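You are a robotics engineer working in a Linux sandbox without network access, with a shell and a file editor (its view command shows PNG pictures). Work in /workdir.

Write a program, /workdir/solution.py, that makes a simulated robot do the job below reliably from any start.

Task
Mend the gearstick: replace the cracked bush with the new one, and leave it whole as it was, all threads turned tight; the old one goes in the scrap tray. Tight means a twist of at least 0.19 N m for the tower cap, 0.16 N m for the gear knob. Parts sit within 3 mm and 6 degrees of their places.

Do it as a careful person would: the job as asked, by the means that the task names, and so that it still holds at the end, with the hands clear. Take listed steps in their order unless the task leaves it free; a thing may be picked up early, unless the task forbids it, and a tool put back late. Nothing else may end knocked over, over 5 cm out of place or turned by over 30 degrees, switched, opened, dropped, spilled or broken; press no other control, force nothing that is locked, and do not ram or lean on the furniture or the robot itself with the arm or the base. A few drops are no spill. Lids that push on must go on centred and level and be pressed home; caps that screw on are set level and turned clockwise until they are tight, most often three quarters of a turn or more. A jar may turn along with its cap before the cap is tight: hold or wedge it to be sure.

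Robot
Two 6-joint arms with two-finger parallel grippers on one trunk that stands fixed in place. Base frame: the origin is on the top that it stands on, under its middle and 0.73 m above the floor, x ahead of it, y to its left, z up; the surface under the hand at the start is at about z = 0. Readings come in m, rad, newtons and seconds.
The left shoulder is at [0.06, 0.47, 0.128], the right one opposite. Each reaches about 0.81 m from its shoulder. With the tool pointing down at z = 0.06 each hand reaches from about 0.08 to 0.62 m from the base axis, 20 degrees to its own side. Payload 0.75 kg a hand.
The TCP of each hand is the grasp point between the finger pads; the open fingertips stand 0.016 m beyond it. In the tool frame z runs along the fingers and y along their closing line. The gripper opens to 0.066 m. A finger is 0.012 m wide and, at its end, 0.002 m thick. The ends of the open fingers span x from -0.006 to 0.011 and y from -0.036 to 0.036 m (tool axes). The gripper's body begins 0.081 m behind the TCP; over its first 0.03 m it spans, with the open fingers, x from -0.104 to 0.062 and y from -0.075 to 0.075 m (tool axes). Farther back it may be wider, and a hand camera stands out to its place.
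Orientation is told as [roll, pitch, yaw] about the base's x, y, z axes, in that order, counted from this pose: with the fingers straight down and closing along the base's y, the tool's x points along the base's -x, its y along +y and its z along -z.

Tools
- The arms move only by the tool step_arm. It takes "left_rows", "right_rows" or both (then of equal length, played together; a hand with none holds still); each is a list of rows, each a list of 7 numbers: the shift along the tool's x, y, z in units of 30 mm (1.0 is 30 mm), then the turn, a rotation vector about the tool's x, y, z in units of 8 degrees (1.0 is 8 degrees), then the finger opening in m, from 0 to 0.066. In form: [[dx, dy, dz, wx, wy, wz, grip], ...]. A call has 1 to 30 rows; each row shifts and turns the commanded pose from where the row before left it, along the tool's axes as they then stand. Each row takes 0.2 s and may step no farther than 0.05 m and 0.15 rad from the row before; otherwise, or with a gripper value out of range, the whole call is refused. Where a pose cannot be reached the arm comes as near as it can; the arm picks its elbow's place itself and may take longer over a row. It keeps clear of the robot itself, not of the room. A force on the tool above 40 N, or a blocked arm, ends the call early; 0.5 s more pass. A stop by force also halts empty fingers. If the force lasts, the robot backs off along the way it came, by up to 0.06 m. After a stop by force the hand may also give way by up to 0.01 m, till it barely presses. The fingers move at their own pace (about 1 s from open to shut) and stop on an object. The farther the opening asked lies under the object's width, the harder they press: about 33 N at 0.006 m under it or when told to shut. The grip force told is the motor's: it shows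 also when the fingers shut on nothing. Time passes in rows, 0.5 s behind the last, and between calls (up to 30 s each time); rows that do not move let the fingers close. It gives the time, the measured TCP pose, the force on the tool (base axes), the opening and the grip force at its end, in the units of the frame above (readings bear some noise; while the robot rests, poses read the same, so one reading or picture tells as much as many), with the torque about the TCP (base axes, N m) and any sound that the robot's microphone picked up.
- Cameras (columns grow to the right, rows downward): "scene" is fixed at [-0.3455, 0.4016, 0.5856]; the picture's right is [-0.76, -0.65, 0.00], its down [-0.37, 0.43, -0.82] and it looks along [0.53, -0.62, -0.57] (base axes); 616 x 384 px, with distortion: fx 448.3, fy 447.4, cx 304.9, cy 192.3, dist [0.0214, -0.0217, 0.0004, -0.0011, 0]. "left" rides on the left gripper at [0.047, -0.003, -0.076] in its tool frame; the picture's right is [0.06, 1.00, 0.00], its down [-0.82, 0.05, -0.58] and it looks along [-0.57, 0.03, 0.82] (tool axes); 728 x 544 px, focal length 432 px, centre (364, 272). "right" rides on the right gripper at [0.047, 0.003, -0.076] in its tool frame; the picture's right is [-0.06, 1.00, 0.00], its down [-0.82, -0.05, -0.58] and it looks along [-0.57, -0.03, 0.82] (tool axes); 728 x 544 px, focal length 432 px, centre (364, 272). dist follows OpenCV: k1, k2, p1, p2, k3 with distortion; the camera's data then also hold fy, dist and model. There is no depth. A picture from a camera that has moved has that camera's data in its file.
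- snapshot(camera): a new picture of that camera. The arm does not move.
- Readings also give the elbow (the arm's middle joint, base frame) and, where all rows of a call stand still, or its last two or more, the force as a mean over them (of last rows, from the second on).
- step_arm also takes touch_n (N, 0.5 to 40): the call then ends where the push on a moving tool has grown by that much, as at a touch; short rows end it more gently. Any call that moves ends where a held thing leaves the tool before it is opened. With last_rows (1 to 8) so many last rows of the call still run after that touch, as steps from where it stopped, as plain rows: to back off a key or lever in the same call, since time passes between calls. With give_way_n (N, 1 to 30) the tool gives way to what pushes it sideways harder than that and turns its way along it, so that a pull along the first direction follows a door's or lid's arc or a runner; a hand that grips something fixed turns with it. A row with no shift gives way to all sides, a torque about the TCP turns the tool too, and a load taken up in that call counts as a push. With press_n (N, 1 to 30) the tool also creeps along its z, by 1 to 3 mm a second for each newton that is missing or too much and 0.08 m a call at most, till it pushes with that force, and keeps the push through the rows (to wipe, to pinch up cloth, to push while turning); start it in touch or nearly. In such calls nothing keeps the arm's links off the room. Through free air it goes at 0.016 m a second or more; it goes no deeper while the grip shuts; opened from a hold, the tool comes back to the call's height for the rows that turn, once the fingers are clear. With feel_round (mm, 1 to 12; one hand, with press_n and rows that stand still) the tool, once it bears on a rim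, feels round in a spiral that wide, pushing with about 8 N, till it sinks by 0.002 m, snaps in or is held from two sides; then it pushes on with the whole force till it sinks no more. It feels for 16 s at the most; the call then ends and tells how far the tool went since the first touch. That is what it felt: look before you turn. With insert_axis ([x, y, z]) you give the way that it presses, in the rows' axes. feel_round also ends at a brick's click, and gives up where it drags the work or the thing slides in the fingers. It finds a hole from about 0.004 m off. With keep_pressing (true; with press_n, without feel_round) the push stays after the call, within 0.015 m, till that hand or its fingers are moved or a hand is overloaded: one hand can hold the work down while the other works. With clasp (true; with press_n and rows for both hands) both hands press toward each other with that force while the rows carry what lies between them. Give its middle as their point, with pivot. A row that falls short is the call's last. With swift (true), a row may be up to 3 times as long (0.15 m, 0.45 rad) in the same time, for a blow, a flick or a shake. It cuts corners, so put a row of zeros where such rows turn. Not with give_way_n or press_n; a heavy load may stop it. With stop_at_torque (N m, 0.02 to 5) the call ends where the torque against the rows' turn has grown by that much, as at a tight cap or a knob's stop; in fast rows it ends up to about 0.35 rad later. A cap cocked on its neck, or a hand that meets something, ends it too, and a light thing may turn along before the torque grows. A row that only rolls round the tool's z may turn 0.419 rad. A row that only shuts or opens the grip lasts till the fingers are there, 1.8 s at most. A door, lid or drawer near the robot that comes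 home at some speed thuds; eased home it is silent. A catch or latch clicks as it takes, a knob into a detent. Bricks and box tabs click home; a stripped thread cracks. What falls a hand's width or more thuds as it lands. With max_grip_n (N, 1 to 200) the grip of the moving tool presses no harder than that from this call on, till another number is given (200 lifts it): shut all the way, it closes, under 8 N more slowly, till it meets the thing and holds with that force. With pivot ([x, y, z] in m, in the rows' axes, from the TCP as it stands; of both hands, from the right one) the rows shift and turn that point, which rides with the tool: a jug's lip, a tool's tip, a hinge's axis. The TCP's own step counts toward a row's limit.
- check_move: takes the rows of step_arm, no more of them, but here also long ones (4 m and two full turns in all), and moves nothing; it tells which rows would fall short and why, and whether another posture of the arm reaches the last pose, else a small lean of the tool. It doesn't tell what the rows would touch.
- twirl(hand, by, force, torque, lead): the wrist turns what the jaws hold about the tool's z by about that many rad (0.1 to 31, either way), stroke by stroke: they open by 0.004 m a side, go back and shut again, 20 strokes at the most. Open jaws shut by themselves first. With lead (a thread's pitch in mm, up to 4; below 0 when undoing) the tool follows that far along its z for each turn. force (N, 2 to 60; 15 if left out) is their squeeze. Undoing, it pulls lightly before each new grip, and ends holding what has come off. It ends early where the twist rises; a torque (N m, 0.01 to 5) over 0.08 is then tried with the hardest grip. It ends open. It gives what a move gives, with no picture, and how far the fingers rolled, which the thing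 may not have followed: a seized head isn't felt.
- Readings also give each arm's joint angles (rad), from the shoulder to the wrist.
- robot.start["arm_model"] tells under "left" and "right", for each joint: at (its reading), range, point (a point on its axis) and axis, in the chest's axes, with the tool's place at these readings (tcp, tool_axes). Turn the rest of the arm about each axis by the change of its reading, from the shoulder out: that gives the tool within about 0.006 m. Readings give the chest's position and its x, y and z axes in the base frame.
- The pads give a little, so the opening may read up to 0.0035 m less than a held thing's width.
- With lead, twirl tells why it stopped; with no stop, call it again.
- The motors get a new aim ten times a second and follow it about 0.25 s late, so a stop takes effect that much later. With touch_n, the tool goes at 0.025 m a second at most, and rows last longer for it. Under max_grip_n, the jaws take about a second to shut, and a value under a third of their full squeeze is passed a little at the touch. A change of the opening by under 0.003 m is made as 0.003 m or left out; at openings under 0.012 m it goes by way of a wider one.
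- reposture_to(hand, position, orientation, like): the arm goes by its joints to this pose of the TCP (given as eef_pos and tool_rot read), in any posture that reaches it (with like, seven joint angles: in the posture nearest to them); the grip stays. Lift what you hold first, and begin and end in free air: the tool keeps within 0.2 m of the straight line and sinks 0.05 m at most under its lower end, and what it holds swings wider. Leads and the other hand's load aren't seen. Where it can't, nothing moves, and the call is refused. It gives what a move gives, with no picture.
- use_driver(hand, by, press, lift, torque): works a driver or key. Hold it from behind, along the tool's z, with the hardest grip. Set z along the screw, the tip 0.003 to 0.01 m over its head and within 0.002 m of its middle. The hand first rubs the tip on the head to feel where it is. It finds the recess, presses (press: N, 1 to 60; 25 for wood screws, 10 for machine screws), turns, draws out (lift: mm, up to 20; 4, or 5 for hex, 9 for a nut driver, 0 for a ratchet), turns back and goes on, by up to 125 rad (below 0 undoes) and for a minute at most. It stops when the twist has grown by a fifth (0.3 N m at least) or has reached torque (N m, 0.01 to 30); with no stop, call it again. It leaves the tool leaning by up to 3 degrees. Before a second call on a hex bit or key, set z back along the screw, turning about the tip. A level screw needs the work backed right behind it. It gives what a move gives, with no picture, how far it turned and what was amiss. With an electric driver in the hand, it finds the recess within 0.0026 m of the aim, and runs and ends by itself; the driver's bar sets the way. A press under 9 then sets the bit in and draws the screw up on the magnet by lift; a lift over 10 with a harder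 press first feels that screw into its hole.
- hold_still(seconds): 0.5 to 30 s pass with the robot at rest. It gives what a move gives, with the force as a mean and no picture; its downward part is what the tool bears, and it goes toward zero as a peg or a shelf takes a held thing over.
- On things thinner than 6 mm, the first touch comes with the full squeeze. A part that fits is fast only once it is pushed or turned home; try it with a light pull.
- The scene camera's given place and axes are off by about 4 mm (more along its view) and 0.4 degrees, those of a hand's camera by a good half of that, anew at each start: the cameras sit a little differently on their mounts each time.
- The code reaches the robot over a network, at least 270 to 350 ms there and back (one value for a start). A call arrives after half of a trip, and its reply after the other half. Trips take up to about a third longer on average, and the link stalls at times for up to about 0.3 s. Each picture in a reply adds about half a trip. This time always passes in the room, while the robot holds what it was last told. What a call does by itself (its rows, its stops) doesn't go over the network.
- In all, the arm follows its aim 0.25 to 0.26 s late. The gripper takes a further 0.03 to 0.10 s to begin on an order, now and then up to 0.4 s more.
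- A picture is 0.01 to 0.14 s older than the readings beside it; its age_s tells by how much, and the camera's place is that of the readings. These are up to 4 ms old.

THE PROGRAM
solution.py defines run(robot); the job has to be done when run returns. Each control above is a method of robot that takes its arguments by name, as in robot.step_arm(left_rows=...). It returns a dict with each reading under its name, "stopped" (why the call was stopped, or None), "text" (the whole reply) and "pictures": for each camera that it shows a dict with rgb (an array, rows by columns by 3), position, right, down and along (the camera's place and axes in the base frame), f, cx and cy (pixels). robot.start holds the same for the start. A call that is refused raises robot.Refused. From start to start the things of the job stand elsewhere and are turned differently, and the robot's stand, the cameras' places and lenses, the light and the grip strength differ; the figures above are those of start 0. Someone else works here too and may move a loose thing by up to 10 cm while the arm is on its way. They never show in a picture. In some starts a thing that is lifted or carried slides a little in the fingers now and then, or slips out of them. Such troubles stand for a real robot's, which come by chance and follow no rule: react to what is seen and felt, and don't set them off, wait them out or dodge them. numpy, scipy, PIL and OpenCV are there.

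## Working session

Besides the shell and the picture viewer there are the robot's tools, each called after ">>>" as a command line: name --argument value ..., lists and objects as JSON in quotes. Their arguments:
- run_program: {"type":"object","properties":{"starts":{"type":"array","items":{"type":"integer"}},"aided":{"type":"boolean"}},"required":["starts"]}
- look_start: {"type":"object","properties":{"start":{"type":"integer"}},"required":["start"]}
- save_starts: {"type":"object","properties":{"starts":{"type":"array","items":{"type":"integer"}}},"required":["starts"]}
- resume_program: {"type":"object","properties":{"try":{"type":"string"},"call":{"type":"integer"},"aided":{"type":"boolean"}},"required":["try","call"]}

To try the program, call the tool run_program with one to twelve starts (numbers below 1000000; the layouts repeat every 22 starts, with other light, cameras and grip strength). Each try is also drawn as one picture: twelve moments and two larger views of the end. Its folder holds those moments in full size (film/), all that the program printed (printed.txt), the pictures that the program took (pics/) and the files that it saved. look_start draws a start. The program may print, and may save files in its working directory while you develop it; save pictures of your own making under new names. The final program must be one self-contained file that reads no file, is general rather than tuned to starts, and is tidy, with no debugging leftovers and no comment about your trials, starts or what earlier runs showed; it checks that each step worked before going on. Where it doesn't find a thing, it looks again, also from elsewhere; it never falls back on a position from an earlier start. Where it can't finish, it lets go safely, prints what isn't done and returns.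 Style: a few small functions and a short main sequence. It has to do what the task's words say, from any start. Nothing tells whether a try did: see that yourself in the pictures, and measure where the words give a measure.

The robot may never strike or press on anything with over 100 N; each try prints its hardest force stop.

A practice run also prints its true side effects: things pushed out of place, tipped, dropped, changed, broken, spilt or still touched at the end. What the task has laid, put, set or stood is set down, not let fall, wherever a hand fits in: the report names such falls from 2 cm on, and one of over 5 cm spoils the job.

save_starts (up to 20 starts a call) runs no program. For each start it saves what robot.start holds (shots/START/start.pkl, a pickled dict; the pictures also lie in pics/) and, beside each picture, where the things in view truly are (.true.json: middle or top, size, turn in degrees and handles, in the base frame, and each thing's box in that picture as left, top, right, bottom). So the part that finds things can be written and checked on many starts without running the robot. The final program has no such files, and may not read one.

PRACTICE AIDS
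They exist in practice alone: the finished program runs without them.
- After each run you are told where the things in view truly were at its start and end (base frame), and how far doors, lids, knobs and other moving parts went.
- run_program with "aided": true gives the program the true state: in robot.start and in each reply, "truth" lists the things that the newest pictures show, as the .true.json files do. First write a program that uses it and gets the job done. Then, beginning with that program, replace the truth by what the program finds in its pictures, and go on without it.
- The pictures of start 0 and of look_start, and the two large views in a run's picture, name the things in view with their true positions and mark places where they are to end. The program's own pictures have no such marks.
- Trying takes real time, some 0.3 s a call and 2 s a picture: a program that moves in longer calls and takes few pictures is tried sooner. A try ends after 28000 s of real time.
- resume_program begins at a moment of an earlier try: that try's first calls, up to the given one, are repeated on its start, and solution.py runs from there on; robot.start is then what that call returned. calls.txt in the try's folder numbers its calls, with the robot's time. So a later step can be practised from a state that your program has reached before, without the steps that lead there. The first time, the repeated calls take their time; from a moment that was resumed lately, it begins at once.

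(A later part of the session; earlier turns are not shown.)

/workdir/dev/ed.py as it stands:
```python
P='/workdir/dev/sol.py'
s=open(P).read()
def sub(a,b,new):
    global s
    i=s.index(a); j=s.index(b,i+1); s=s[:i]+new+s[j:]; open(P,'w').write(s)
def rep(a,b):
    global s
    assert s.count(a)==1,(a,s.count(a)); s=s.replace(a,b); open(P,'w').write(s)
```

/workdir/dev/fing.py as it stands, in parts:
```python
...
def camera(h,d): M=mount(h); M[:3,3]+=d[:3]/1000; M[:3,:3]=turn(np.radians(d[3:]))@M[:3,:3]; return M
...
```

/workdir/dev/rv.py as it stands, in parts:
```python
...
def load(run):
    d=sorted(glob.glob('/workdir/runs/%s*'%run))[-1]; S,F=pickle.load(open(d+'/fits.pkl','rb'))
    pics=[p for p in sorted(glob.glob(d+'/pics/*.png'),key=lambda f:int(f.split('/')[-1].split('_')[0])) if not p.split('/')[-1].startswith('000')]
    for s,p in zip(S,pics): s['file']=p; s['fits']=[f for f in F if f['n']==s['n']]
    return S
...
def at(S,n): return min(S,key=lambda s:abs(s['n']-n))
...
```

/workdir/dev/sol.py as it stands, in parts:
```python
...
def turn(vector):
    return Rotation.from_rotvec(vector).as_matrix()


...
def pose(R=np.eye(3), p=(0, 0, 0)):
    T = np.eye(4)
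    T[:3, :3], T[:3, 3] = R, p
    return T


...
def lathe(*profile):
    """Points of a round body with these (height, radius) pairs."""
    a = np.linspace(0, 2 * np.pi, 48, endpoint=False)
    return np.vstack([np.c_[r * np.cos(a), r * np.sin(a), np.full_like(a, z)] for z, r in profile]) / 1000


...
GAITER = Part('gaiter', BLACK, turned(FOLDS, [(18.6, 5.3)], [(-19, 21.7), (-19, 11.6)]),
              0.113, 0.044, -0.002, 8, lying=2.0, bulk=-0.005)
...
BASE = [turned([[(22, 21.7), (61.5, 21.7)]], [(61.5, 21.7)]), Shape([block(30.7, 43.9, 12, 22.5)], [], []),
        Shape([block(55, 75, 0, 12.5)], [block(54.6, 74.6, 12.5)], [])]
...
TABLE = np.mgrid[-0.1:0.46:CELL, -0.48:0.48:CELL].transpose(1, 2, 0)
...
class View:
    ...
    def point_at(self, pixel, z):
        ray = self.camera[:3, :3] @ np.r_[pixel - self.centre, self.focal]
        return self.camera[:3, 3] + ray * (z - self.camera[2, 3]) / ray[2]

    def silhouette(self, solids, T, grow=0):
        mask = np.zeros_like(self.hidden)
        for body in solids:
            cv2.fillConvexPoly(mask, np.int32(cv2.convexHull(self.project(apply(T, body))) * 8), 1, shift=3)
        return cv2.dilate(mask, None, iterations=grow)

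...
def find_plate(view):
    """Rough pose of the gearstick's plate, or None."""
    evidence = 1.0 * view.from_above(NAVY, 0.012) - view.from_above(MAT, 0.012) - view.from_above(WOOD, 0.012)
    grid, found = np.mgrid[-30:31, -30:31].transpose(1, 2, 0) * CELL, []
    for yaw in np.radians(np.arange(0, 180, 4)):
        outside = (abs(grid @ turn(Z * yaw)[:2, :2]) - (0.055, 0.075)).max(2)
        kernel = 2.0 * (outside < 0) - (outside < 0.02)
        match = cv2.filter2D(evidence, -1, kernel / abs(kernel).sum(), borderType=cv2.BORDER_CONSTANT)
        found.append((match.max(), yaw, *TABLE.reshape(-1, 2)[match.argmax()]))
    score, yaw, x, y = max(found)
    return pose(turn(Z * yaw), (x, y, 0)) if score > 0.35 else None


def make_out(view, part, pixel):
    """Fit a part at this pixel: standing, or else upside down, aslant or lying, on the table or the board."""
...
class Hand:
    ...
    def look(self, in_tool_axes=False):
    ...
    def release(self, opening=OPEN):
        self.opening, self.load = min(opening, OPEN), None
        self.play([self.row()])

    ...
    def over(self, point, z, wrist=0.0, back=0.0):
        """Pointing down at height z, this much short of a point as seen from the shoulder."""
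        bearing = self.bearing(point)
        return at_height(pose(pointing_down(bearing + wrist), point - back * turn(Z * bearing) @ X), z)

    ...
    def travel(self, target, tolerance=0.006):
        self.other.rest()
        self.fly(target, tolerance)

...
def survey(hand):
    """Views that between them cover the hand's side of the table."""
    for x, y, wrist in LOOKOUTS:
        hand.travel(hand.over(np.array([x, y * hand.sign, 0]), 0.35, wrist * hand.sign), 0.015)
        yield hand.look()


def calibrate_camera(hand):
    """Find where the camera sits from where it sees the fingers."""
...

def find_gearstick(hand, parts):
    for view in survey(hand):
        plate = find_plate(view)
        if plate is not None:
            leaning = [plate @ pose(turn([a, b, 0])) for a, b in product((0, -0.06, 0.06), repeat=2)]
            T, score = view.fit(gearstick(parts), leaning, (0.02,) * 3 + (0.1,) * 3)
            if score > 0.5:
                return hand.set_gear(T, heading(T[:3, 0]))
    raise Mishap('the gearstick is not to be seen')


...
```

```bash
cd /workdir; sed -n 800,1150p dev/sol.py
```

```text
            break
        hand.travel(hand.choose(part, grasps(part, place, mat)) @ pose(p=-Z * 0.045), 0.004)
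        before, place = place, find_part(hand.look(), part, hand.gear, apply(place, Z * part.bulk), 0.04)
        if place is not None and place[:3, 2] @ before[:3, 2] > 0.98 and norm((place - before)[:3, 3]) < 0.012:
            return place
    raise Mishap(f'the {part.name} is not as it was seen')


def pick_up(hand, part, middle):
    hand.release(part.width + 0.03)
    place = approach(hand, part, middle)
    target = min((T for _, T in grasps(part, place)), key=lambda T: norm(hand.error(T)[3:]))
    if norm(hand.error(target)[3:]) > 0.3:
        raise Mishap(f'the {part.name} lies otherwise than it seemed')
    hand.go(target @ pose(p=-Z * 0.012), 0.002)
    hand.go(target)
    hand.grasp(part, place, part.squeeze)
    hand.parked.pop(part, None)
    hand.go(moved(hand.tool, Z * 0.04), 0.006)
    check_hold(hand)


def placings(hand, spot):
    """Tool poses that put the load on the spot, each after its merit.

    Best is upright, next lying with its top away from the lever; it should not have far to topple.
    """
    lean, away = np.clip(tilt_of(hand.hold), -MAX_LEAN, MAX_LEAN), spot - hand.gear[:3, 3]
    options = []
    for yaw, share in product(YAWS, (1, 0.7, 0)):
        R = pointing_down(yaw, share * lean)
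        place = pose(R) @ hand.hold
        tilt = np.arccos(np.clip(place[2, 2], -1, 1))
        stable = round(tilt / (np.pi / 2)) * np.pi / 2
        merit = np.cos(stable) - 1.5 * abs(tilt - stable) + 0.1 * place[:3, 2] @ away / norm(away)
        options.append((merit, pose(R, spot - place[:3, 3] * (1, 1, 0) - Z * lowest(hand.load, place))))
    return options


def set_down(hand, spot):
    part = hand.load
    target = hand.choose(part, placings(hand, spot))
    hand.travel(moved(target, Z * 0.033), 0.003)
    hand.ease(hand.touch_down(moved(target, -Z * 0.02)))
    if hand.tool[2, 3] > target[2, 3] + 0.023:
        raise Mishap(f'the place for the {part.name} is taken')
    hand.release(part.width + 0.018)
    hand.parked[part] = spot
    hand.go(hand.tool @ pose(p=-Z * 0.05), 0.008)
    hand.release()


def find_spot(hand):
    for view in survey(hand):
        hand.spot = free_spot(view, hand)
        if hand.spot is not None:
            return
    raise Mishap('there is no free place on the table')


def park(hand):
    if hand.spot is None:
        find_spot(hand)
    spot, hand.spot = hand.spot, None
    set_down(hand, spot)


def search(hands, part):
    """The hand on whose side a loose part lies, and its place; the far ends of the table are searched last."""
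    for within, hand in product((0.42, 0.6), hands):
        for view in survey(hand):
            place = find_part(view, part, hand.gear, X * 0.15, within)
            if place is not None:
                hand.spot = free_spot(view, hand)
                return hand if place[1, 3] * hand.sign > 0 else hand.other, place[:3, 3]
    raise Mishap(f'the {part.name} is not to be seen')


def fetch(hands, part):
    """Pick up a loose part, standing it up first if need be; returns the hand that holds it."""
    for _ in range(4):
        hand, place = search(hands, part)
        pick_up(hand, part, place)
        if holds_squarely(hand):
            return hand
        park(hand)
    raise Mishap(f'the {part.name} does not sit squarely in the fingers')


# ---------------------------------------------------------------- parts on the lever

TIGHT = 0.4             # N m beyond the wrist's own friction: about twice what either thread needs


def grip_on_lever(hand, part, rise, wrist):
    """Take hold of a part that is this far above its seat; returns the torque it takes to roll the empty wrist."""
    foot = hand.gear[:3, 3]
    hand.release(part.width + 0.02)
    hand.roll(hand.wrist_at(hand.tool) - wrist)
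    friction = abs(hand.twist)
    target = hand.over(foot, part.seat + rise + part.grip, wrist)
    if hand.tool[2, 3] > target[2, 3] + 0.02:
        hand.go(at_height(target, CARRY), 0.002)
        hand.go(moved(target, Z * 0.012), 0.002)
    hand.go(target)
    hand.grasp(part, moved(hand.gear, Z * (part.seat + rise)), max(part.squeeze, 15))
    if hand.width < 0.7 * part.width:
        hand.release(part.width + 0.02)
        raise Mishap(f'the fingers have missed the {part.name}')
    return friction


def comes_off(hand):
    return hand.slide(moved(hand.tool, Z * 0.012))


def unscrew(hand, part, rise):
    for stroke in range(12):
        grip_on_lever(hand, part, rise, -STROKE)
        if stroke == 0 and rise > part.thread / 2 and comes_off(hand):
            return
        hand.roll(-2 * STROKE, part.pitch)
        rise = min(rise + part.pitch * STROKE / np.pi, part.thread)
        if rise > part.thread / 2 and comes_off(hand):
            return
    raise Mishap(f'the {part.name} does not come off its thread')


def unhook(hand):
    """Grip the cap if it has fallen onto the lever's tip and hangs there askew; True if so."""
    view, tip = inspect(hand, []), hand.gear[:3, 3] + Z * LEVER_TIP
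    guesses = [pose(turn(Z * yaw) @ turn(X * tilt), tip - Z * 0.021) for yaw in YAWS for tilt in (0.3, 0.8)]
    place, match = view.fit_part(CAP, guesses, (0.005,) * 3 + (0.2,) * 3)
    if match < 0.4 or place[2, 3] < tip[2] - 0.045:
        return False
    targets = (pose(pointing_down(heading(k * place[:3, 2])), place[:3, 3] + Z * 0.008) for k in (1, -1))
    target = min(targets, key=lambda T: abs(hand.wrist_at(T)))
    hand.travel(at_height(target, CARRY), 0.002)
    hand.go(target)
    hand.grasp(CAP, place, CAP.squeeze)
    return True


def draw_off(hand):
    if not hand.slide(at_height(hand.tool, CARRY), 0.015):
        raise Mishap(f'the {hand.load.name} sticks on the lever')
    check_hold(hand)


def lift_off(hand, part):
    """Take the top part off the lever and hold it clear; False if it is not on the lever."""
    rise = height_on_lever(hand, part, True)
    if rise is None:
        if not (part is CAP and unhook(hand)):
            return False
    elif part.pitch:
        unscrew(hand, part, rise)
    else:
        grip_on_lever(hand, part, rise, 0)
    draw_off(hand)
    return True


def on_lever(hand, z):
    """The tool pose that has the middle of the load on the lever's axis at height z."""
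    foot, threaded = hand.gear[:3, 3], bool(hand.load.pitch)
    R = pointing_down(hand.bearing(foot) + STROKE * threaded, 0 if threaded else tilt_of(hand.hold))
    return pose(R, foot + Z * z - R @ hand.hold[:3, 3])


def slip_over(hand, z, step):
    """Lower the load over the lever to height z, trying a little to each side where it is held up."""
    for k, target in enumerate(around(on_lever(hand, z), 0.0025)):
        if k:
            hand.go(at_height(target, hand.tool[2, 3] + 0.003))
        if hand.slide(target, step):
            return
    raise Mishap(f'the {hand.load.name} does not go over the lever')


def settle(hand, part):
    """Let the load come to rest on its seat, or press lightly on the start of its thread."""
    push = hand.touch_down(on_lever(hand, part.seat + part.thread - 0.014))
    for k in range(0 if part.pitch else 6):
        if hand.error(on_lever(hand, part.seat))[2] < -0.0025:      # it stands on the rim of its seat
            hand.stir(0.003 + 0.001 * (k // 2), 1.3 * (-1) ** k)
            push = hand.push
    hand.ease(push - 5 * bool(part.pitch))


def lower_onto_lever(hand, part):
    half = -lowest(part, pose())
    hand.travel(on_lever(hand, LEVER_TIP + half + 0.022), 0.003)
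    check_hold(hand)
    if not holds_squarely(hand):
        raise Mishap(f'the {part.name} has slid in the fingers')
    if not locate(hand, below(part), step=0.002):
        raise Mishap('the gearstick is no longer where it was')
    hand.go(on_lever(hand, LEVER_TIP + half + 0.01))
    if part is not KNOB:
        slip_over(hand, LEVER_TIP - half - 0.003, 0.005)
        slip_over(hand, part.seat + part.thread + 0.016, 0.015)
    settle(hand, part)


def start_thread(hand, part):
    """Turn the load onto its thread; it is kept in the hand till a pull shows that it has caught."""
    for _ in range(3):
        hand.roll(2 * STROKE, part.pitch)
        if not comes_off(hand):
            return
        hand.roll(-2 * STROKE)
        settle(hand, part)
    raise Mishap(f'the {part.name} does not catch its thread')


def tighten(hand, part, rise):
    """Screw a part down stroke by stroke, in smaller steps once the twist begins to rise."""
    frictions = []
    for _ in range(12):
        frictions.append(grip_on_lever(hand, part, rise, STROKE))
        hand.play([hand.row()], max_grip_n=200)
        rolled = twist = 0.0
        while rolled < 2 * STROKE - 0.15:
            step = 0.2 if twist < TIGHT / 3 else 0.08
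            hand.roll(step, part.pitch)
            rolled, twist = rolled + step, hand.twist - np.median(frictions)
            if twist > TIGHT:
                return
        rise = max(rise - part.pitch * STROKE / np.pi, 0)
    raise Mishap(f'the {part.name} does not come tight')


def back_off(hand):
    hand.release(hand.width + 0.02)
    hand.go(hand.aloft(hand.tool), 0.006)
    hand.release()


# ---------------------------------------------------------------- the job

def take_off(hands, part):
    hand = hands[0]
    find_spot(hand)
    if lift_off(hand, part):
        park(hand)
    else:
        _, hand.parked[part] = search(hands, part)


def put_on(hands, part):
    hand = hands[0]
    rise = height_on_lever(hand, part, False)
    if rise is None:
        if part is CAP and unhook(hand):
            draw_off(hand)
            park(hand)
        hand, rise = fetch(hands, part), part.thread - part.pitch
        lower_onto_lever(hand, part)
        if part.pitch:
            start_thread(hand, part)
    if part.pitch:
        tighten(hand, part, rise)
    back_off(hand)
    rise = height_on_lever(hands[0], part, True)
    if rise is None or rise > 0.002:
        take_off(hands, part)
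        raise Mishap(f'the {part.name} is not on its seat')


def centre_on_tray(hand, spot):
    """Go over the scrap tray from a place near it; returns a place well inside it, or None."""
    for _ in range(4):
        hand.travel(hand.over(spot, 0.26, back=0.012))
        before, (spot, room) = spot, reddest(hand.look())
        if room < 0.008:
            break
        if room > 0.035 and norm(spot - before) < 0.012:
            return spot
    return None


def find_tray(hand):
    for view in survey(hand):
        spot, room = reddest(view)
        spot = centre_on_tray(hand, spot) if room > 0.008 else None
        if spot is not None:
            return spot
    raise Mishap('the scrap tray is not to be seen')


def scrap(hands, part):
    hand = hands[1]
    spot = find_tray(hand)
    if not lift_off(hand, part) and fetch(hands[::-1], part) is not hand:
        lower_onto_lever(hand.other, part)      # the lever is where one hand can pass it to the other
        back_off(hand.other)
        if not lift_off(hand, part):
            raise Mishap(f'the {part.name} has not changed hands')
    spot = centre_on_tray(hand, spot)
    spot = find_tray(hand) if spot is None else spot
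    set_down(hand, spot)
    hand.travel(hand.over(spot, 0.16, back=0.02))
    view = hand.look()
    place, _ = make_out(view, part, view.project(spot + Z * 0.014))
    if place is None or view.from_above(RED, 0)[norm(TABLE - place[:2, 3], axis=2) < 0.04].mean() < 0.4:
        raise Mishap(f'the {part.name} is not in the tray')


def let_go(hand):
    """Free the hand without dropping what it holds."""
    hand.read(hand.robot.hold_still(seconds=1))
    loaded = hand.load and hand.width > EMPTY
    if loaded and norm(hand.error(hand.gear)[:2]) < 0.03:
        loaded = hand.slide(at_height(hand.tool, max(hand.tool[2, 3], CARRY)), 0.01)
    if loaded:
        with suppress(Mishap):
            check_hold(hand)
        park(hand)
    else:
        back_off(hand)


def attempt(hands, job, step, *arguments):
    """Do a step, and again after a mishap; True once it has worked."""
    for _ in range(8):
        try:
            for hand in hands:
                if hand.opening < OPEN:
                    let_go(hand)
            step(*arguments)
            return True
        except (Mishap, hands[0].robot.Refused) as mishap:
            print(f'Trouble ({job}): {mishap}')
    return False


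def run(robot):
    parked = {}
    hands = left, right = Hand(robot, 'left', parked), Hand(robot, 'right', parked)
    left.other, right.other = right, left
    steps = [(f'calibrate the {hand.side} hand', calibrate, hand) for hand in (right, left)]
    steps += [(f'take off the {part.name}', take_off, hands, part) for part in (KNOB, GAITER, CAP, SPRING)]
    steps += [('scrap the cracked bush', scrap, hands, OLD_BUSH)]
    steps += [(f'put on the {part.name}', put_on, hands, part) for part in STACK]
    while steps and attempt(hands, *steps[0]):
        steps.pop(0)
    for hand in hands:
        attempt(hands, 'clear the hands', hand.rest)
    print('Not done: ' + ', '.join(step[0] for step in steps) if steps else 'The gearstick is mended.')
```

```bash
cd /workdir; cat dev/mk; cat dev/S; cat dev/f.sh; ls; ls tries 2>/dev/null | tail -15
```

```text
#!/bin/bash
cd /workdir; cat dev/sol.py dev/dbg.py | sed "s/^INJECT=0/INJECT=${1:-0}/" > solution.py; python3 -m py_compile solution.py
#!/bin/bash
# summary of the tries of one run
for d in /workdir/runs/$1*; do echo "== $(basename $d) $(tail -1 $d/calls.txt) | $(tail -1 $d/printed.txt | cut -c1-100)"; sed -E 's/  */ /g' $d/log.txt | grep -E "MISHAP|!!|Traceback|Error|${2:-XXXX}" | cut -c1-${3:-190} | head -30; done
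f () 
{ 
    sed -E 's/, /,/g; s/  */ /g; s/ skew\[[^]]*\]//' runs/$1/log.txt | grep -vE "free_spot|twists|is_plain|!!" | grep -m1 -B$3 -A$4 -E "$2" | cut -c1-${5:-160};
    echo
}
__pycache__
dev
pics
runs
shots
solution.py
start0
sum.py
```

```bash
cd /workdir; cat dev/rv.py; cat dev/V; ls dev
```

```text
import sys,pickle,glob,json; sys.path.insert(0,'/workdir/dev')
from sol import *
np.set_printoptions(precision=2,suppress=True,linewidth=200)
def load(run):
    d=sorted(glob.glob('/workdir/runs/%s*'%run))[-1]; S,F=pickle.load(open(d+'/fits.pkl','rb'))
    pics=[p for p in sorted(glob.glob(d+'/pics/*.png'),key=lambda f:int(f.split('/')[-1].split('_')[0])) if not p.split('/')[-1].startswith('000')]
    for s,p in zip(S,pics): s['file']=p; s['fits']=[f for f in F if f['n']==s['n']]
    return S
PARTS={p.name:p for p in STACK+[OLD_BUSH]}
def view(s,tool_axes=False):
    pic=dict(rgb=cv2.imread(s['file'])[...,::-1].copy(),f=s['f'][0],cx=s['f'][1],cy=s['f'][2]); T=pose() if tool_axes else s['tool']
    v=View(pic,T@s['mount'],s['mat']); v.hidden=v.silhouette(fingers(s['width']),T,3)
    if s['load'] and not tool_axes: v.hidden|=v.silhouette(PARTS[s['load']].shape.solids,T@s['hold'],6)
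    return v
def at(S,n): return min(S,key=lambda s:abs(s['n']-n))
def true(s,name):
    for t in s['truth'] or []:
        if name in t['name'] and 'centre' in t and 'leaflet' not in t['name']: return t
#!/usr/bin/env python3
"""V run n1 n2 ... : pictures with the best fits drawn in"""
import sys,glob,pickle,numpy as np,cv2,argparse
a=argparse.ArgumentParser();a.add_argument('run');a.add_argument('n',nargs='+',type=int);a.add_argument('-c',type=int,default=3);a.add_argument('-s',type=float,default=0.7);a.add_argument('-z',type=int,default=0);a.add_argument('-N',action='store_true');a=a.parse_args()
d=sorted(glob.glob('/workdir/runs/%s*'%a.run))[-1]; S,F=pickle.load(open(d+'/fits.pkl','rb')); pics=sorted(glob.glob(d+'/pics/*.png'),key=lambda f:int(f.split('/')[-1].split('_')[0]))
pics=[p for p in pics if not p.split('/')[-1].startswith('000')]; ims=[]
for n in a.n:
    i=min(range(len(S)),key=lambda i:abs(S[i]['n']-n)); im=cv2.imread(pics[i]); fs=[f for f in F if f['n']==S[i]['n']]; fs=[f for f in fs if 'final' in f] or fs
    k=2 if a.z else 1; im=cv2.resize(im,None,fx=k,fy=k,interpolation=cv2.INTER_CUBIC)
    for f,c in zip(fs*(not a.N),[(0,255,255),(255,0,255),(255,255,0),(0,0,255)]*9):
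        for u in f['uv'].astype(float): cv2.circle(im,(int(u[0]*k+(k-1)/2+.5),int(u[1]*k+(k-1)/2+.5)),0 if k==1 else 1,c,-1)
    if a.z and fs:
        c=np.clip(fs[-1]['uv'].astype(float).mean(0)*2,(a.z,a.z),(1456-a.z,1088-a.z)).astype(int); im=im[c[1]-a.z:c[1]+a.z,c[0]-a.z:c[0]+a.z]
    im=cv2.resize(im[::-1,::-1].copy(),None,fx=a.s,fy=a.s,interpolation=cv2.INTER_AREA); cv2.putText(im,'%d '%S[i]['n']+' '.join('%.2f'%f['score'] for f in fs[:5]),(3,14),0,.45,(0,255,255)); ims.append(im)
while len(ims)%min(a.c,len(ims)): ims.append(ims[0]*0)
cv2.imwrite('/workdir/pics/m.png',np.vstack([np.hstack(ims[i:i+a.c]) for i in range(0,len(ims),a.c)]))
L
R
S
V
arm.py
ba.py
base.py
col.py
dbg.py
ed.py
ex1.py
ex2.py
ex3.py
ex4.py
exh.py
f.sh
fd.pkl
fing.py
jm.py
kin.py
lay.py
look1.py
mk
model8.py
mont.py
plate1.py
plate2.py
plate3.py
plot.py
pr.sh
rv.py
sol.py
sol_v032.py
sol_v038.py
sol_v043.py
sol_v051.py
t1.py
t10.py
t11.py
t12.py
t13.py
t2.py
t3.py
t4.py
t5.py
t6.py
t7.py
t8.py
t9.py
vis.py
```

```bash
cd /workdir; ls runs | tail -14; sed -E 's/, /,/g; s/  */ /g' runs/052_start233/log.txt | head -40 | cut -c1-220; cat dev/dbg.py
```

```text
051_start230
051_start231
052_start231
052_start232
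052_start233
052_start234
052_start235
052_start236
052_start237
052_start238
052_start239
052_start240
052_start241
052_start242
 0 0 calibrate right
 7 9 calibrate_camera [-0.8 2.4 2.3] ax[-0.1 0.1 89.9]
 7 9 find_gearstick right
 8 9 find_plate [160.0 -32.0 0.0] 
 11 17 locate sc0.79 g[130.3 -14.7] yaw1.6 skew[4.5 0.8 0.0] sag4.3 
 13 20 locate sc0.78 g[131.3 -13.5] yaw1.4 skew[4.6 0.2 0.0] sag1.4 
 13 20 calibrate left
 20 30 calibrate_camera [-1.4 -3.5 1.6] ax[-0.0 -0.2 89.8]
 20 30 find_gearstick left
 21 30 find_plate [108.0 -4.0 0.0] a
 24 38 locate sc0.41 g[130.4 -7.8] yaw86.8 skew[3.4 0.4 0.0] sag22.2 
 24 38 find_gearstick left
 26 42 find_plate [128.0 0.0 0.0] ax
 28 45 locate sc0.45 g[141.2 -7.3] yaw85.8 skew[5.1 -0.4 0.1] sag20.1 
 28 45 MISHAP the gearstick cannot be made out
 28 45 calibrate left
 32 49 calibrate_camera [-0.0 0.0 -0.1] ax[-0.0 -0.0 90.0]
 35 56 locate sc0.43 g[141.2 -7.3] yaw85.8 skew[5.1 -0.4 0.1] sag20.1 
 35 56 find_gearstick left
 37 59 find_plate [136.0 0.0 0.0] ax
 40 66 find_plate None
 43 75 find_plate None
 45 80 find_plate [168.0 -28.0 0.0] 
 48 86 find_plate None
 48 86 MISHAP the gearstick is not to be seen
 48 86 calibrate left
 53 92 calibrate_camera [-0.0 0.0 0.0] ax[-0.0 0.0 90.0]
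 55 96 locate sc0.44 g[141.2 -7.3] yaw85.8 skew[5.1 -0.4 0.1] sag20.1 
 55 96 find_gearstick left
 57 100 find_plate [136.0 0.0 0.0] ax
 60 107 find_plate None
 63 116 find_plate None
 65 121 find_plate [164.0 -24.0 0.0] 
 68 127 find_plate None
 68 127 MISHAP the gearstick is not to be seen
 68 127 calibrate left
 73 133 calibrate_camera [-0.0 -0.0 0.0] ax[-0.0 -0.0 90.0]
 75 137 locate sc0.45 g[146.6 -24.0] yaw87.5 skew[1.9 -0.7 0.1] sag18.4 
 77 140 locate sc0.31 g[146.6 -24.0] yaw87.5 skew[1.9 -0.7 0.1] sag18.4 
 77 140 find_gearstick left


# ================= development hooks
import pickle, sys, time, builtins, traceback
np.set_printoptions(precision=1,suppress=True,linewidth=220,floatmode='fixed')
INJECT=0
LOG=open('log.txt','w'); ST=dict(t=0,n=0,shot=-1,truth=None,depth=0); SHOTS=[]; FITS=[]
def log(*a): print('%4d %5.0f'%(ST['n'],ST['t']),' '*ST['depth']+str(a[0]),*a[1:],file=LOG,flush=True)
def f3(v): return '['+' '.join('%.1f'%x for x in v)+']'
def fp(T): return 'None' if T is None else f3(T[:3,3]*1e3)+' ax'+f3(np.degrees(np.arcsin(np.clip(T[:3,2],-1,1))))
def hs(h): return '%s p%s w%.1f Fz%.0f Mz%.2f q7 %.2f'%(h.side[0],f3(h.tool[:3,3]*1e3),h.width*1e3,h.push,h.twist,h.angles[5])
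def tr(name):
    for t in ST['truth'] or []:
        if name in t['name'] and 'leaflet' not in t['name'] and 'centre' in t: return 'TRUE %s t%s'%([round(v*1e3) for v in t['centre']],t.get('tilt'))
    return ''
class Proxy:
    def __init__(s,r): s.r=r; s.start=r.start; s.Refused=r.Refused
    def __getattr__(s,k):
        def f(**kw):
            if k=='step_arm' and ST.get('drop'):
                key=[x for x in kw if x.endswith('_rows')][0]; rows=kw[key]; ST['drop']=0; cut=int(RNG.integers(0,len(rows)))
                if cut: s.r.step_arm(**{key:rows[:cut]}); ST['n']+=1
                s.r.step_arm(**{key:[[0]*6+[0.066]]}); ST['n']+=1; kw={key:[[0]*7]*8}; log('INJECTED DROP')
            r=getattr(s.r,k)(**kw); ST['n']+=1; ST['t']=r.get('clock',ST['t'])
            if k=='snapshot': ST['shot']+=1; ST['truth']=r.get('truth'); ST['pic']=r['pictures'][kw['camera']]
            if k=='step_arm':
                skip=('head pan','stops so far','stopped','clock','left_','right_','chest','left joints allow','right joints allow','the commanded pose now')
                ex=[l for l in r['text'].split('\n') if not l.startswith(skip)]
                if ex or r['stopped']: log('!!',r['stopped'],ex)
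            if k=='check_move' and 'short' in r['text']: ST['short']=ST.get('short',0)+1
            return r
        return f
def wrapfn(owner,name,post=None,pre=True):
    fn=getattr(owner,name) if not isinstance(owner,dict) else owner[name]
    def g(*a,**k):
        if pre: log(name,*[x.name for x in a if isinstance(x,Part)],*[x.side for x in a if isinstance(x,Hand)]); ST['depth']+=1
        try: r=fn(*a,**k)
        except Mishap as e:
            if not hasattr(e,'seen'): e.seen=1; log('MISHAP',e)
            raise
        finally: ST['depth']-=pre
        if post:
            m=post(r,*a)
            if m: log(name,m)
        return r
    setattr(owner,name,g) if not isinstance(owner,dict) else owner.update({name:g})
G=globals()
for n in 'calibrate take_off put_on scrap unhook lift_off pick_up set_down lower_onto_lever start_thread tighten let_go find_gearstick'.split(): wrapfn(G,n)
def fitpost(r,v,shapes,guesses,doubt,*a):
    ST['fit']=r; FITS.append(dict(n=ST['pn'] if hasattr(v,'n')==0 else v.n,camera=v.camera.copy(),T=r[0],score=r[1],uv=v.project(v.outline(shapes,r[0])[0]).astype(np.float16),who=sys._getframe(2).f_code.co_name+'<'+sys._getframe(3).f_code.co_name))
wrapfn(View,'fit',fitpost,False)
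def lookpost(v,h,*a): v.n=ST['n']; ST['pn']=v.n; SHOTS.append(dict(n=v.n,side=h.side,tool=h.tool,mount=h.mount,mat=h.mat,width=h.width,gear=h.gear,load=h.load and h.load.name,hold=h.hold,truth=ST['truth'],f=(ST['pic']['f'],ST['pic']['cx'],ST['pic']['cy'])))
wrapfn(Hand,'look',lookpost,False)
sc=lambda:'sc%.2f'%ST['fit'][1]+ST.pop('col','')
def colpost(r,v,p,*a):
    if r[0] is not None:
        A=v.silhouette(p.shape.solids,r[0])>v.hidden; c=max((A&v.mask(p.colour)).sum()/max(A.sum(),1),1e-3); ST['fit']=(r[0],r[1]/c); ST['col']=' c%.2f'%c
        FITS.append(dict(FITS[-1],T=r[0],score=r[1]/c,uv=v.project(v.outline([p.shape],r[0])[0]).astype(np.float16),final=1))
    if r[0] is not None and sys._getframe(3).f_code.co_name=='make_out': ST.setdefault('cand',[]).append(f3(r[0][:2,3]*1e3)+sc())
wrapfn(View,'fit_part',colpost,False)
_cc=calibrate_camera
def calibrate_camera(h):
    m=h.mount; _cc(h); log('calibrate_camera',fp(m@inv(h.mount)))
wrapfn(G,'locate',lambda r,h,*a:'%s g%s yaw%.1f skew%s sag%.1f %s'%(sc(),f3(h.gear[:2,3]*1e3),np.degrees(heading(h.gear[:3,0])),f3(np.degrees(rotvec(h.skew))),h.sag*1e3,tr('gearstick')),False)
wrapfn(G,'height_on_lever',lambda r,h,p,e:'%s %s %s %s'%(p.name,r and round(r*1e3,1),sc(),tr(p.name)),False)
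wrapfn(G,'check_hold',lambda r,h:'%s tilt%.1f %s %s %s'%(f3(h.hold[:3,3]*1e3),np.degrees(tilt_of(h.hold)),sc(),hs(h),tr(h.load.name)),False)
wrapfn(G,'find_part',lambda r,v,p,*a:'%s %s %s %s'%(p.name,fp(r),tr(p.name),ST.pop('cand','')),False)
wrapfn(G,'find_plate',lambda r,*a:fp(r)[:18],False)
wrapfn(G,'free_spot',lambda r,*a:None if r is None else f3(r[:2]*1e3),False)
wrapfn(G,'make_out',lambda r,v,p,*a:'%s %s %s %s'%(fp(r[0]),sc(),tr(p.name),ST.pop('cand','') and '') if sys._getframe(2).f_code.co_name =='scrap' else None,False)
wrapfn(Hand,'stir',lambda r,h,*a:hs(h),False)
wrapfn(Hand,'grasp',lambda r,h,*a:hs(h),False)
STEPS=[]
def nudgepost(r,h,T):
    if sys._getframe(2).f_code.co_name in('slide','touch_down'): STEPS.append('%.1f/%.0f'%(h.tool[2,3]*1e3,h.push)+('w%.0f'%(h.width*1e3) if h.load is GAITER else '')+('(%.0f,%.0f)'%tuple(h.error(T)[:2]*1e3) if norm(h.error(T)[:2])>0.002 else ''))
wrapfn(Hand,'nudge',nudgepost,False)
def slidepost(r,h,T,*a):
    m='%s to %.0f %s | %s'%(r,T[2,3]*1e3,hs(h),' '.join(STEPS)); STEPS.clear(); return m
wrapfn(Hand,'slide',lambda r,h,T,*a:slidepost(r,h,T)[:999 if not r or T[2,3]<0.2 else 42],False)
wrapfn(Hand,'touch_down',lambda r,h,T:slidepost(round(r),h,T),False)
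def plainpost(r,v,face,T):
    seen=cv2.erode(v.silhouette([face],T),None,iterations=2)>v.hidden
    return '%.2f'%np.ptp(np.percentile(v.tones[seen,2],(15,85)))
wrapfn(View,'is_plain',plainpost,False)
wrapfn(Hand,'choose',lambda r,h,p,o:'wrist%.0f lean%.0f short%d'%(np.degrees(h.wrist_at(r)),np.degrees(np.arcsin(r[2,0])),ST.pop('short',0)),False)
wrapfn(G,'reddest',lambda r,*a:'%s %.0f %s'%(f3(r[0]*1e3),r[1]*1e3,tr('tray')),False)
TW=[]
def rollpost(r,h,a,*p):
    if 0<a<0.41 and p: TW.append('%.2f'%h.twist); return None
wrapfn(Hand,'roll',rollpost,False)
_rel=Hand.release
def rel(h,*a):
    if TW: log('twists',' '.join(TW),hs(h)); TW.clear()
    return _rel(h,*a)
Hand.release=rel
wrapfn(Hand,'go',lambda r,h,T,tol=0.001:'miss %s'%f3(h.error(T)[:3]*1e3) if norm(h.error(T)[:3])>2*tol else None,False)
DROPS={}
RNG=np.random.default_rng(0)
_fly=Hand.fly; _shift=Hand.shift
def fly(h,*a):
    if h.load:
        who=sys._getframe(2).f_code.co_name; key=(h.load.name,who)
        if key in DROPS: ST['arm']=DROPS.pop(key)
    try: return _fly(h,*a)
    finally: ST.pop('arm',None)
def shift(h,m):
    if 'arm' in ST and norm(m[:2])>0.03: ST.pop('arm'); ST['drop']=1
    return _shift(h,m)
Hand.fly=fly; Hand.shift=shift
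_run=run
def run(robot):
    global RNG
    RNG=np.random.default_rng(int(abs(np.sum(robot.start['left_eef_pos'])+np.sum(robot.start['right_joint angles']))*1e4))
    if INJECT:
        keys=[(p.name,w) for p in STACK for w in ('set_down','lower_onto_lever') if (p,w)!=(NEW_BUSH,'set_down')]+[(OLD_BUSH.name,'centre_on_tray')]
        for i in RNG.permutation(len(keys))[:INJECT]: DROPS[keys[i]]=1
        log('plan',list(DROPS))
    try: _run(Proxy(robot))
    except Exception: log(traceback.format_exc()); raise
    finally: pickle.dump((SHOTS,FITS),open('fits.pkl','wb')); log('end cpu %.0f'%time.process_time())
```

```bash
cd /workdir/dev; cp sol.py sol_v052.py; cat > /tmp/e.py <<'EOF'
from ed import *
rep('''def find_gearstick(hand, parts):
    for view in survey(hand):
        plate = find_plate(view)
        if plate is not None:
            leaning = [plate @ pose(turn([a, b, 0])) for a, b in product((0, -0.06, 0.06), repeat=2)]
''','''def find_gearstick(hand, parts):
    for view in survey(hand):
        plate = find_plate(view)
        if plate is not None:
            hand.travel(hand.over(plate[:3, 3], 0.28, back=0.12), 0.015)
            view = hand.look()
            plate = find_plate(view)
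        if plate is not None:
            leaning = [plate @ pose(turn([a, b, 0])) for a, b in product((0, -0.06, 0.06), repeat=2)]
''')
rep('''    hand.release()
    calibrate_camera(hand)
''','''    hand.skew, hand.sag, hand.gear = np.eye(3), 0.0, None
    hand.release()
    calibrate_camera(hand)
''')
rep('''        found.append((match.max(), yaw, *TABLE.reshape(-1, 2)[match.argmax()]))
''','''        match[TABLE[..., 0] > 0.33] = 0
        found.append((match.max(), yaw, *TABLE.reshape(-1, 2)[match.argmax()]))
''')
EOF
PYTHONPATH=. python3 /tmp/e.py; grep -h "find_plate" /workdir/runs/05[12]*/log.txt | sed -E 's/.*find_plate //; s/ 0.0\].*//' | tr '\n' ' '; echo; grep -h -A1 "find_plate \[" /workdir/runs/05[12]*/log.txt | grep -o "sc0\.[0-9]*" | sort | uniq -c | tr '\n' ' '
```

```text
[192.0 0.0 [184.0 -12.0 [180.0 36.0 [200.0 48.0 [176.0 -44.0 [180.0 8.0 [120.0 20.0 [104.0 20.0 [176.0 16.0 [204.0 60.0 [208.0 4.0 [176.0 24.0 [176.0 -32.0 [212.0 -40.0 [172.0 -40.0 [204.0 12.0 [112.0 -4.0 [144.0 -8.0 [140.0 -20.0 [148.0 32.0 [132.0 -24.0 [152.0 -12.0 [176.0 40.0 [188.0 24.0 [176.0 40.0 [188.0 24.0 [124.0 -48.0 [112.0 0.0 [160.0 -32.0 [108.0 -4.0 [128.0 0.0 [136.0 0.0 None None [168.0 -28.0 None [136.0 0.0 None None [164.0 -24.0 None [124.0 -12.0 [112.0 -16.0 [116.0 -8.0 [96.0 -4.0 [124.0 4.0 [228.0 12.0 [172.0 28.0 [184.0 32.0 [204.0 20.0 [96.0 -44.0 [136.0 -12.0 [184.0 32.0 [208.0 48.0 [204.0 28.0 [160.0 20.0 [120.0 -32.0 None [92.0 -24.0 [128.0 -28.0 [148.0 4.0 [192.0 32.0 [176.0 52.0 [192.0 0.0 [184.0 -12.0 
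      1 sc0.34       1 sc0.39       1 sc0.41       3 sc0.42       1 sc0.45       1 sc0.73       2 sc0.74       2 sc0.75       2 sc0.76       6 sc0.77       7 sc0.78       4 sc0.79       8 sc0.80       4 sc0.81       4 sc0.82       4 sc0.83       2 sc0.85       1 sc0.86 
```

```bash
cd /workdir; sed -i 's/hand.over(plate\[:3, 3\], 0.28, back=0.12), 0.015/hand.over(plate[:3, 3], 0.28, back=0.15), 0.015/' dev/sol.py; . dev/f.sh; f 052_start236 "MISHAP" 8 30 170; f 052_start240 "not on its seat" 32 3 190
```

```text
 120 206 lift_off gaiter left
 123 211 locate sc0.80 g[130.6 -13.7] yaw0.4 sag-2.0 
 123 211 height_on_lever gaiter 0.0 sc0.81 c0.97 
 136 230 grasp l p[130.3 -14.4 113.2] w42.8 Fz0 Mz0.09 q7 0.01
 143 239 slide True to 220 l p[130.7 -14.6 219.8] w42.8 F
 144 239 check_hold [0.0 -0.0 -1.2] tilt-1.1 sc0.88 c0.97 l p[130.7 -14.6 219.8] w42.8 Fz-7 Mz-0.03 q7 0.00 
 144 239 set_down left
 145 239 choose wrist24 lean-1 short0
 146 244 MISHAP stopped in row 6 (left hand): the held thing left the tool; the commanded pose is now the measured one
 146 244 let_go left
 150 250 take_off gaiter
 152 253 lift_off gaiter left
 155 257 locate sc0.64 g[130.2 -13.0] yaw0.4 sag-2.2 
 155 257 height_on_lever gaiter None sc0.18 
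 158 262 find_part gaiter None 
 161 269 find_part gaiter None 
 164 278 find_part gaiter None 
 166 282 find_part gaiter None 
 169 288 find_part gaiter None 
 173 295 find_part gaiter None 
 176 301 find_part gaiter None 
 179 310 find_part gaiter None 
 181 315 find_part gaiter None 
 184 320 find_part gaiter None 
 188 327 find_part gaiter None 
 191 334 find_part gaiter None 
 194 343 find_part gaiter None 
 196 348 find_part gaiter None 
 199 353 find_part gaiter None 
 203 360 find_part gaiter None 
 206 367 find_part gaiter None 
 209 376 find_part gaiter None 
 211 381 find_part gaiter None 
 214 386 find_part gaiter None 
 214 386 MISHAP the gaiter is not to be seen
 214 386 take_off gaiter
 218 393 lift_off gaiter left
 221 397 locate sc0.63 g[130.3 -12.9] yaw0.4 sag-2.4 
 221 397 height_on_lever gaiter None sc0.24 

 402 601 touch_down 7 to 67 l p[135.2 -11.3 81.1] w30.3 Fz10 Mz0.14 q7 0.03 | 91.9/0 88.9/1 88.6/2 83.9/4 81.6/4 81.1/10
 409 611 locate sc0.81 g[136.2 -11.4] yaw-0.0 sag-1.2 
 409 611 height_on_lever new bush -1.5 sc0.67 c0.94 
 409 611 put_on spring
 410 611 locate sc0.82 g[136.3 -11.5] yaw-0.0 sag-1.2 
 410 611 height_on_lever spring None sc0.40 
 413 617 find_part spring [222.2 191.5 17.0] ax[-1.8 -0.8 88.1] 
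 413 617 pick_up spring left
 415 620 choose wrist-0 lean0 short0
 418 625 find_part spring [223.3 187.2 10.4] ax[-0.3 0.5 89.4] 
 419 625 choose wrist-0 lean0 short0
 421 628 find_part spring [223.1 186.7 9.3] ax[-0.1 0.5 89.5] 
 425 638 grasp l p[221.4 186.9 18.9] w17.4 Fz4 Mz0.02 q7 0.06
 427 640 check_hold [-1.6 0.1 10.4] tilt2.2 sc0.85 c0.83 l p[221.4 186.3 57.5] w17.4 Fz-5 Mz0.07 q7 0.05 
 427 640 lower_onto_lever spring left
 432 648 check_hold [-1.4 0.0 9.8] tilt2.4 sc0.79 c0.84 l p[135.6 -11.3 201.2] w17.4 Fz2 Mz0.07 q7 0.01 
 433 648 locate sc0.78 g[135.8 -12.1] yaw-0.0 sag-3.3 
 440 659 slide True to 159 l p[136.1 -10.7 158.8] w17.4 Fz3 Mz0.06 q7 0.02 | 178.0/3 173.6/3 168.2/3 163.9/2 161.7/3 158.8/3
 444 664 slide True to 108 l p[135.7 -11.1 106.5] w17.4 Fz4 Mz-0.14 q7 0.02 | 144.0/3 127.8/4 112.6/3 106.5/4
 451 673 touch_down 5 to 78 l p[135.9 -12.7 90.2] w17.4 Fz8 Mz0.03 q7 0.02 | 103.2/2 100.1/2 96.8/4 92.8/3 91.5/2 91.1/5 90.2/8
 457 682 locate sc0.82 g[136.1 -11.8] yaw0.0 sag-1.0 
 457 682 height_on_lever spring 2.7 sc0.97 c0.66 
 457 682 take_off spring
 460 686 lift_off spring left
 463 691 locate sc0.81 g[136.1 -11.3] yaw0.0 sag-1.3 
 463 691 height_on_lever spring 3.5 sc0.94 c0.67 
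 475 709 grasp l p[136.7 -12.6 97.5] w17.0 Fz0 Mz-0.04 q7 0.03
 483 719 slide True to 220 l p[136.8 -13.4 218.5] w17.0 F
 484 719 check_hold [-0.3 -0.1 13.3] tilt2.0 sc0.79 c0.83 l p[136.8 -13.4 218.5] w17.0 Fz-6 Mz0.13 q7 0.01 
 484 719 set_down left
 485 719 choose wrist-15 lean2 short0
 500 741 touch_down 6 to 1 l p[224.9 183.3 20.7] w17.4 Fz9 Mz0.08 q7 -0.18 | 51.3/-2 48.8/3 45.9/3 42.4/4 37.6/3 35.3/3 32.4/4 29.7/4 26.2/3(2,0) 23.5/2 23.2/7 20.7/9
 504 746 MISHAP the spring is not on its seat
 504 746 put_on spring
 508 752 locate sc0.81 g[135.9 -11.3] yaw-0.1 sag-1.0 
 508 752 height_on_lever spring None sc0.40 
```

```bash
cd /workdir; dev/V 052_start236 155 158 161 164 166 173 176 179 181 -N -c 3 -s 0.6
```

```text
(no output)
```

View /workdir/pics/m.png

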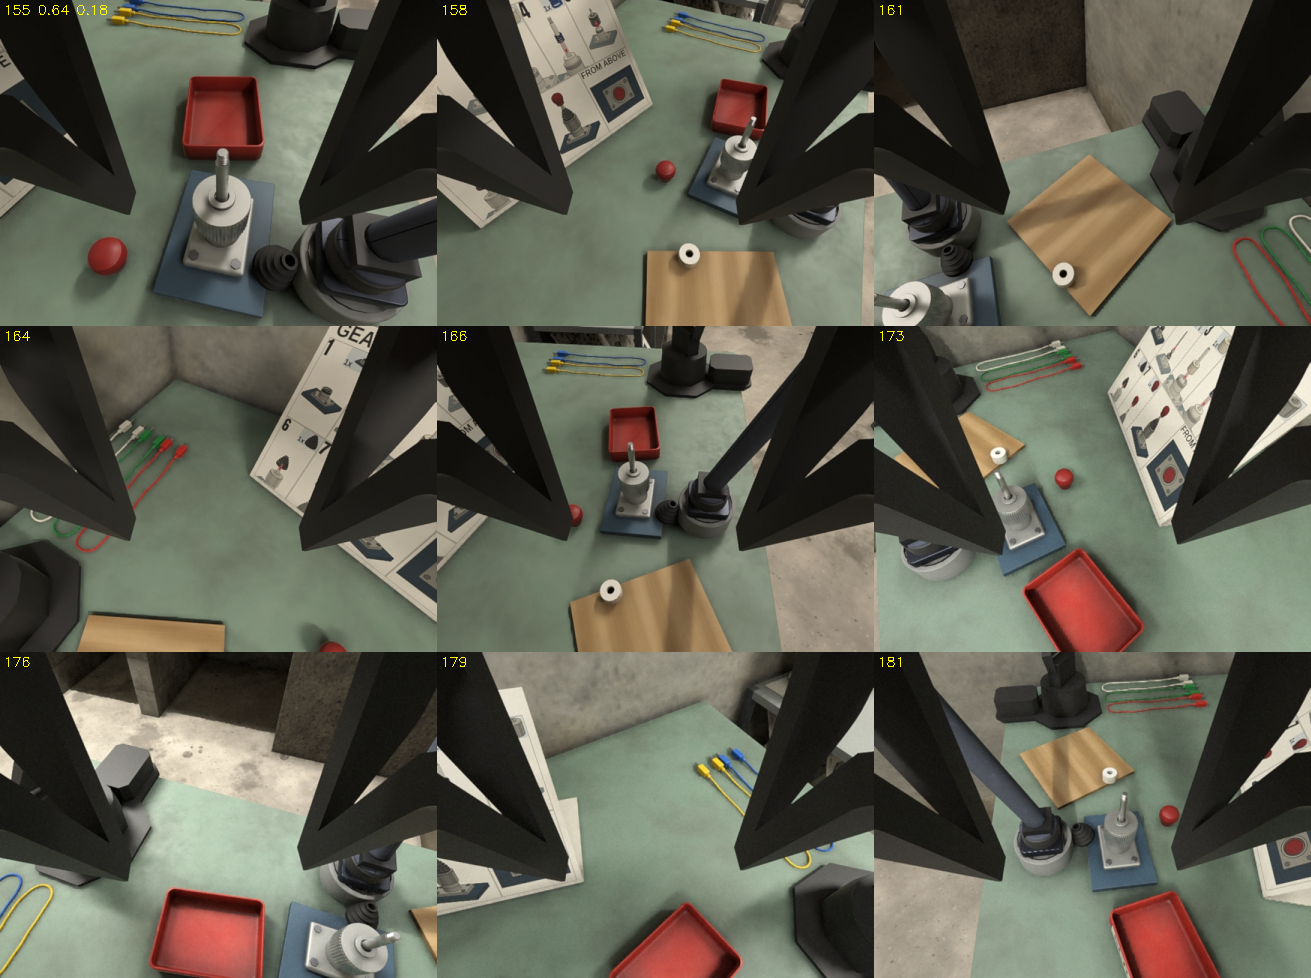

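```bash
cd /workdir/dev; cat > /tmp/t.py <<'EOF'
from rv import *
import sol
S=load('052_start236')
for n in (155,158,161,166,176,181):
    s=at(S,n); v=view(s); gear=s['gear']
    v.hidden |= v.silhouette([lathe((20, 27), (100, 27), (160, 6)), *BASE[1].solids], gear)
    mask = cv2.morphologyEx(v.mask(GAITER.colour), cv2.MORPH_OPEN, np.ones((3, 3)))
    _, lab, stats, centres = cv2.connectedComponentsWithStats(mask)
    margin = cv2.distanceTransform(np.pad(1 - v.hidden, 1), cv2.DIST_L2, 5)
    for a,c in zip(stats[1:,4],centres[1:]):
        m=v.point_at(c,0.026); d=norm(m-v.camera[:3,3]); r=0.022*v.focal/d
        if norm(m[:2])<0.11 and a/(np.pi*r*r)>0.2:
            T,sc=make_out(v,GAITER,c)
            print(n,m*1e3,'area %.2f margin %.2f'%(a/(np.pi*r*r),margin[int(c[1]),int(c[0])]/r), None if T is None else (T[:3,3]*1e3,T[:3,2]),'%.2f'%sc)
EOF
PYTHONPATH=. python3 /tmp/t.py
```

```text
Traceback (most recent call last):
  File "/tmp/t.py", line 1, in <module>
    from rv import *
  File "/workdir/dev/rv.py", line 2, in <module>
    from sol import *
  File "/workdir/dev/sol.py", line 12, in <module>
    import cv2
ModuleNotFoundError: No module named 'cv2'
```

```bash
cd /workdir/dev; echo $PYTHONPATH; PYTHONPATH=.:$PYTHONPATH python3 /tmp/t.py
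```

```text
155 [-0.79  0.62 26.  ] area 9.10 margin 2.21 None 0.00
158 [ 1.22 54.08 26.  ] area 0.70 margin 0.61 None 0.00
161 [27.56  5.4  26.  ] area 6.60 margin 2.44 (array([42.14,  3.16, 42.85]), array([ 0.9 , -0.12, -0.43])) 0.23
166 [-21.67 -63.39  26.  ] area 10.73 margin 2.66 (array([-15.61, -60.12,  17.25]), array([-0.06, -0.21, -0.98])) 0.24
176 [28.43  0.45 26.  ] area 4.48 margin 2.47 (array([31.42, -3.12, 28.77]), array([0.01, 0.04, 1.  ])) 0.17
181 [ 66.59 -10.37  26.  ] area 1.09 margin 1.54 (array([70.48, -3.3 , 33.8 ]), array([-0.05, -0.12,  0.99])) 0.62
181 [ 4.93  7.55 26.  ] area 2.29 margin 3.67 (array([12.01, 11.68, 29.67]), array([-0.01, -0.05,  1.  ])) 0.22
```

```bash
cd /workdir; dev/mk
```

```text
(no output)
```

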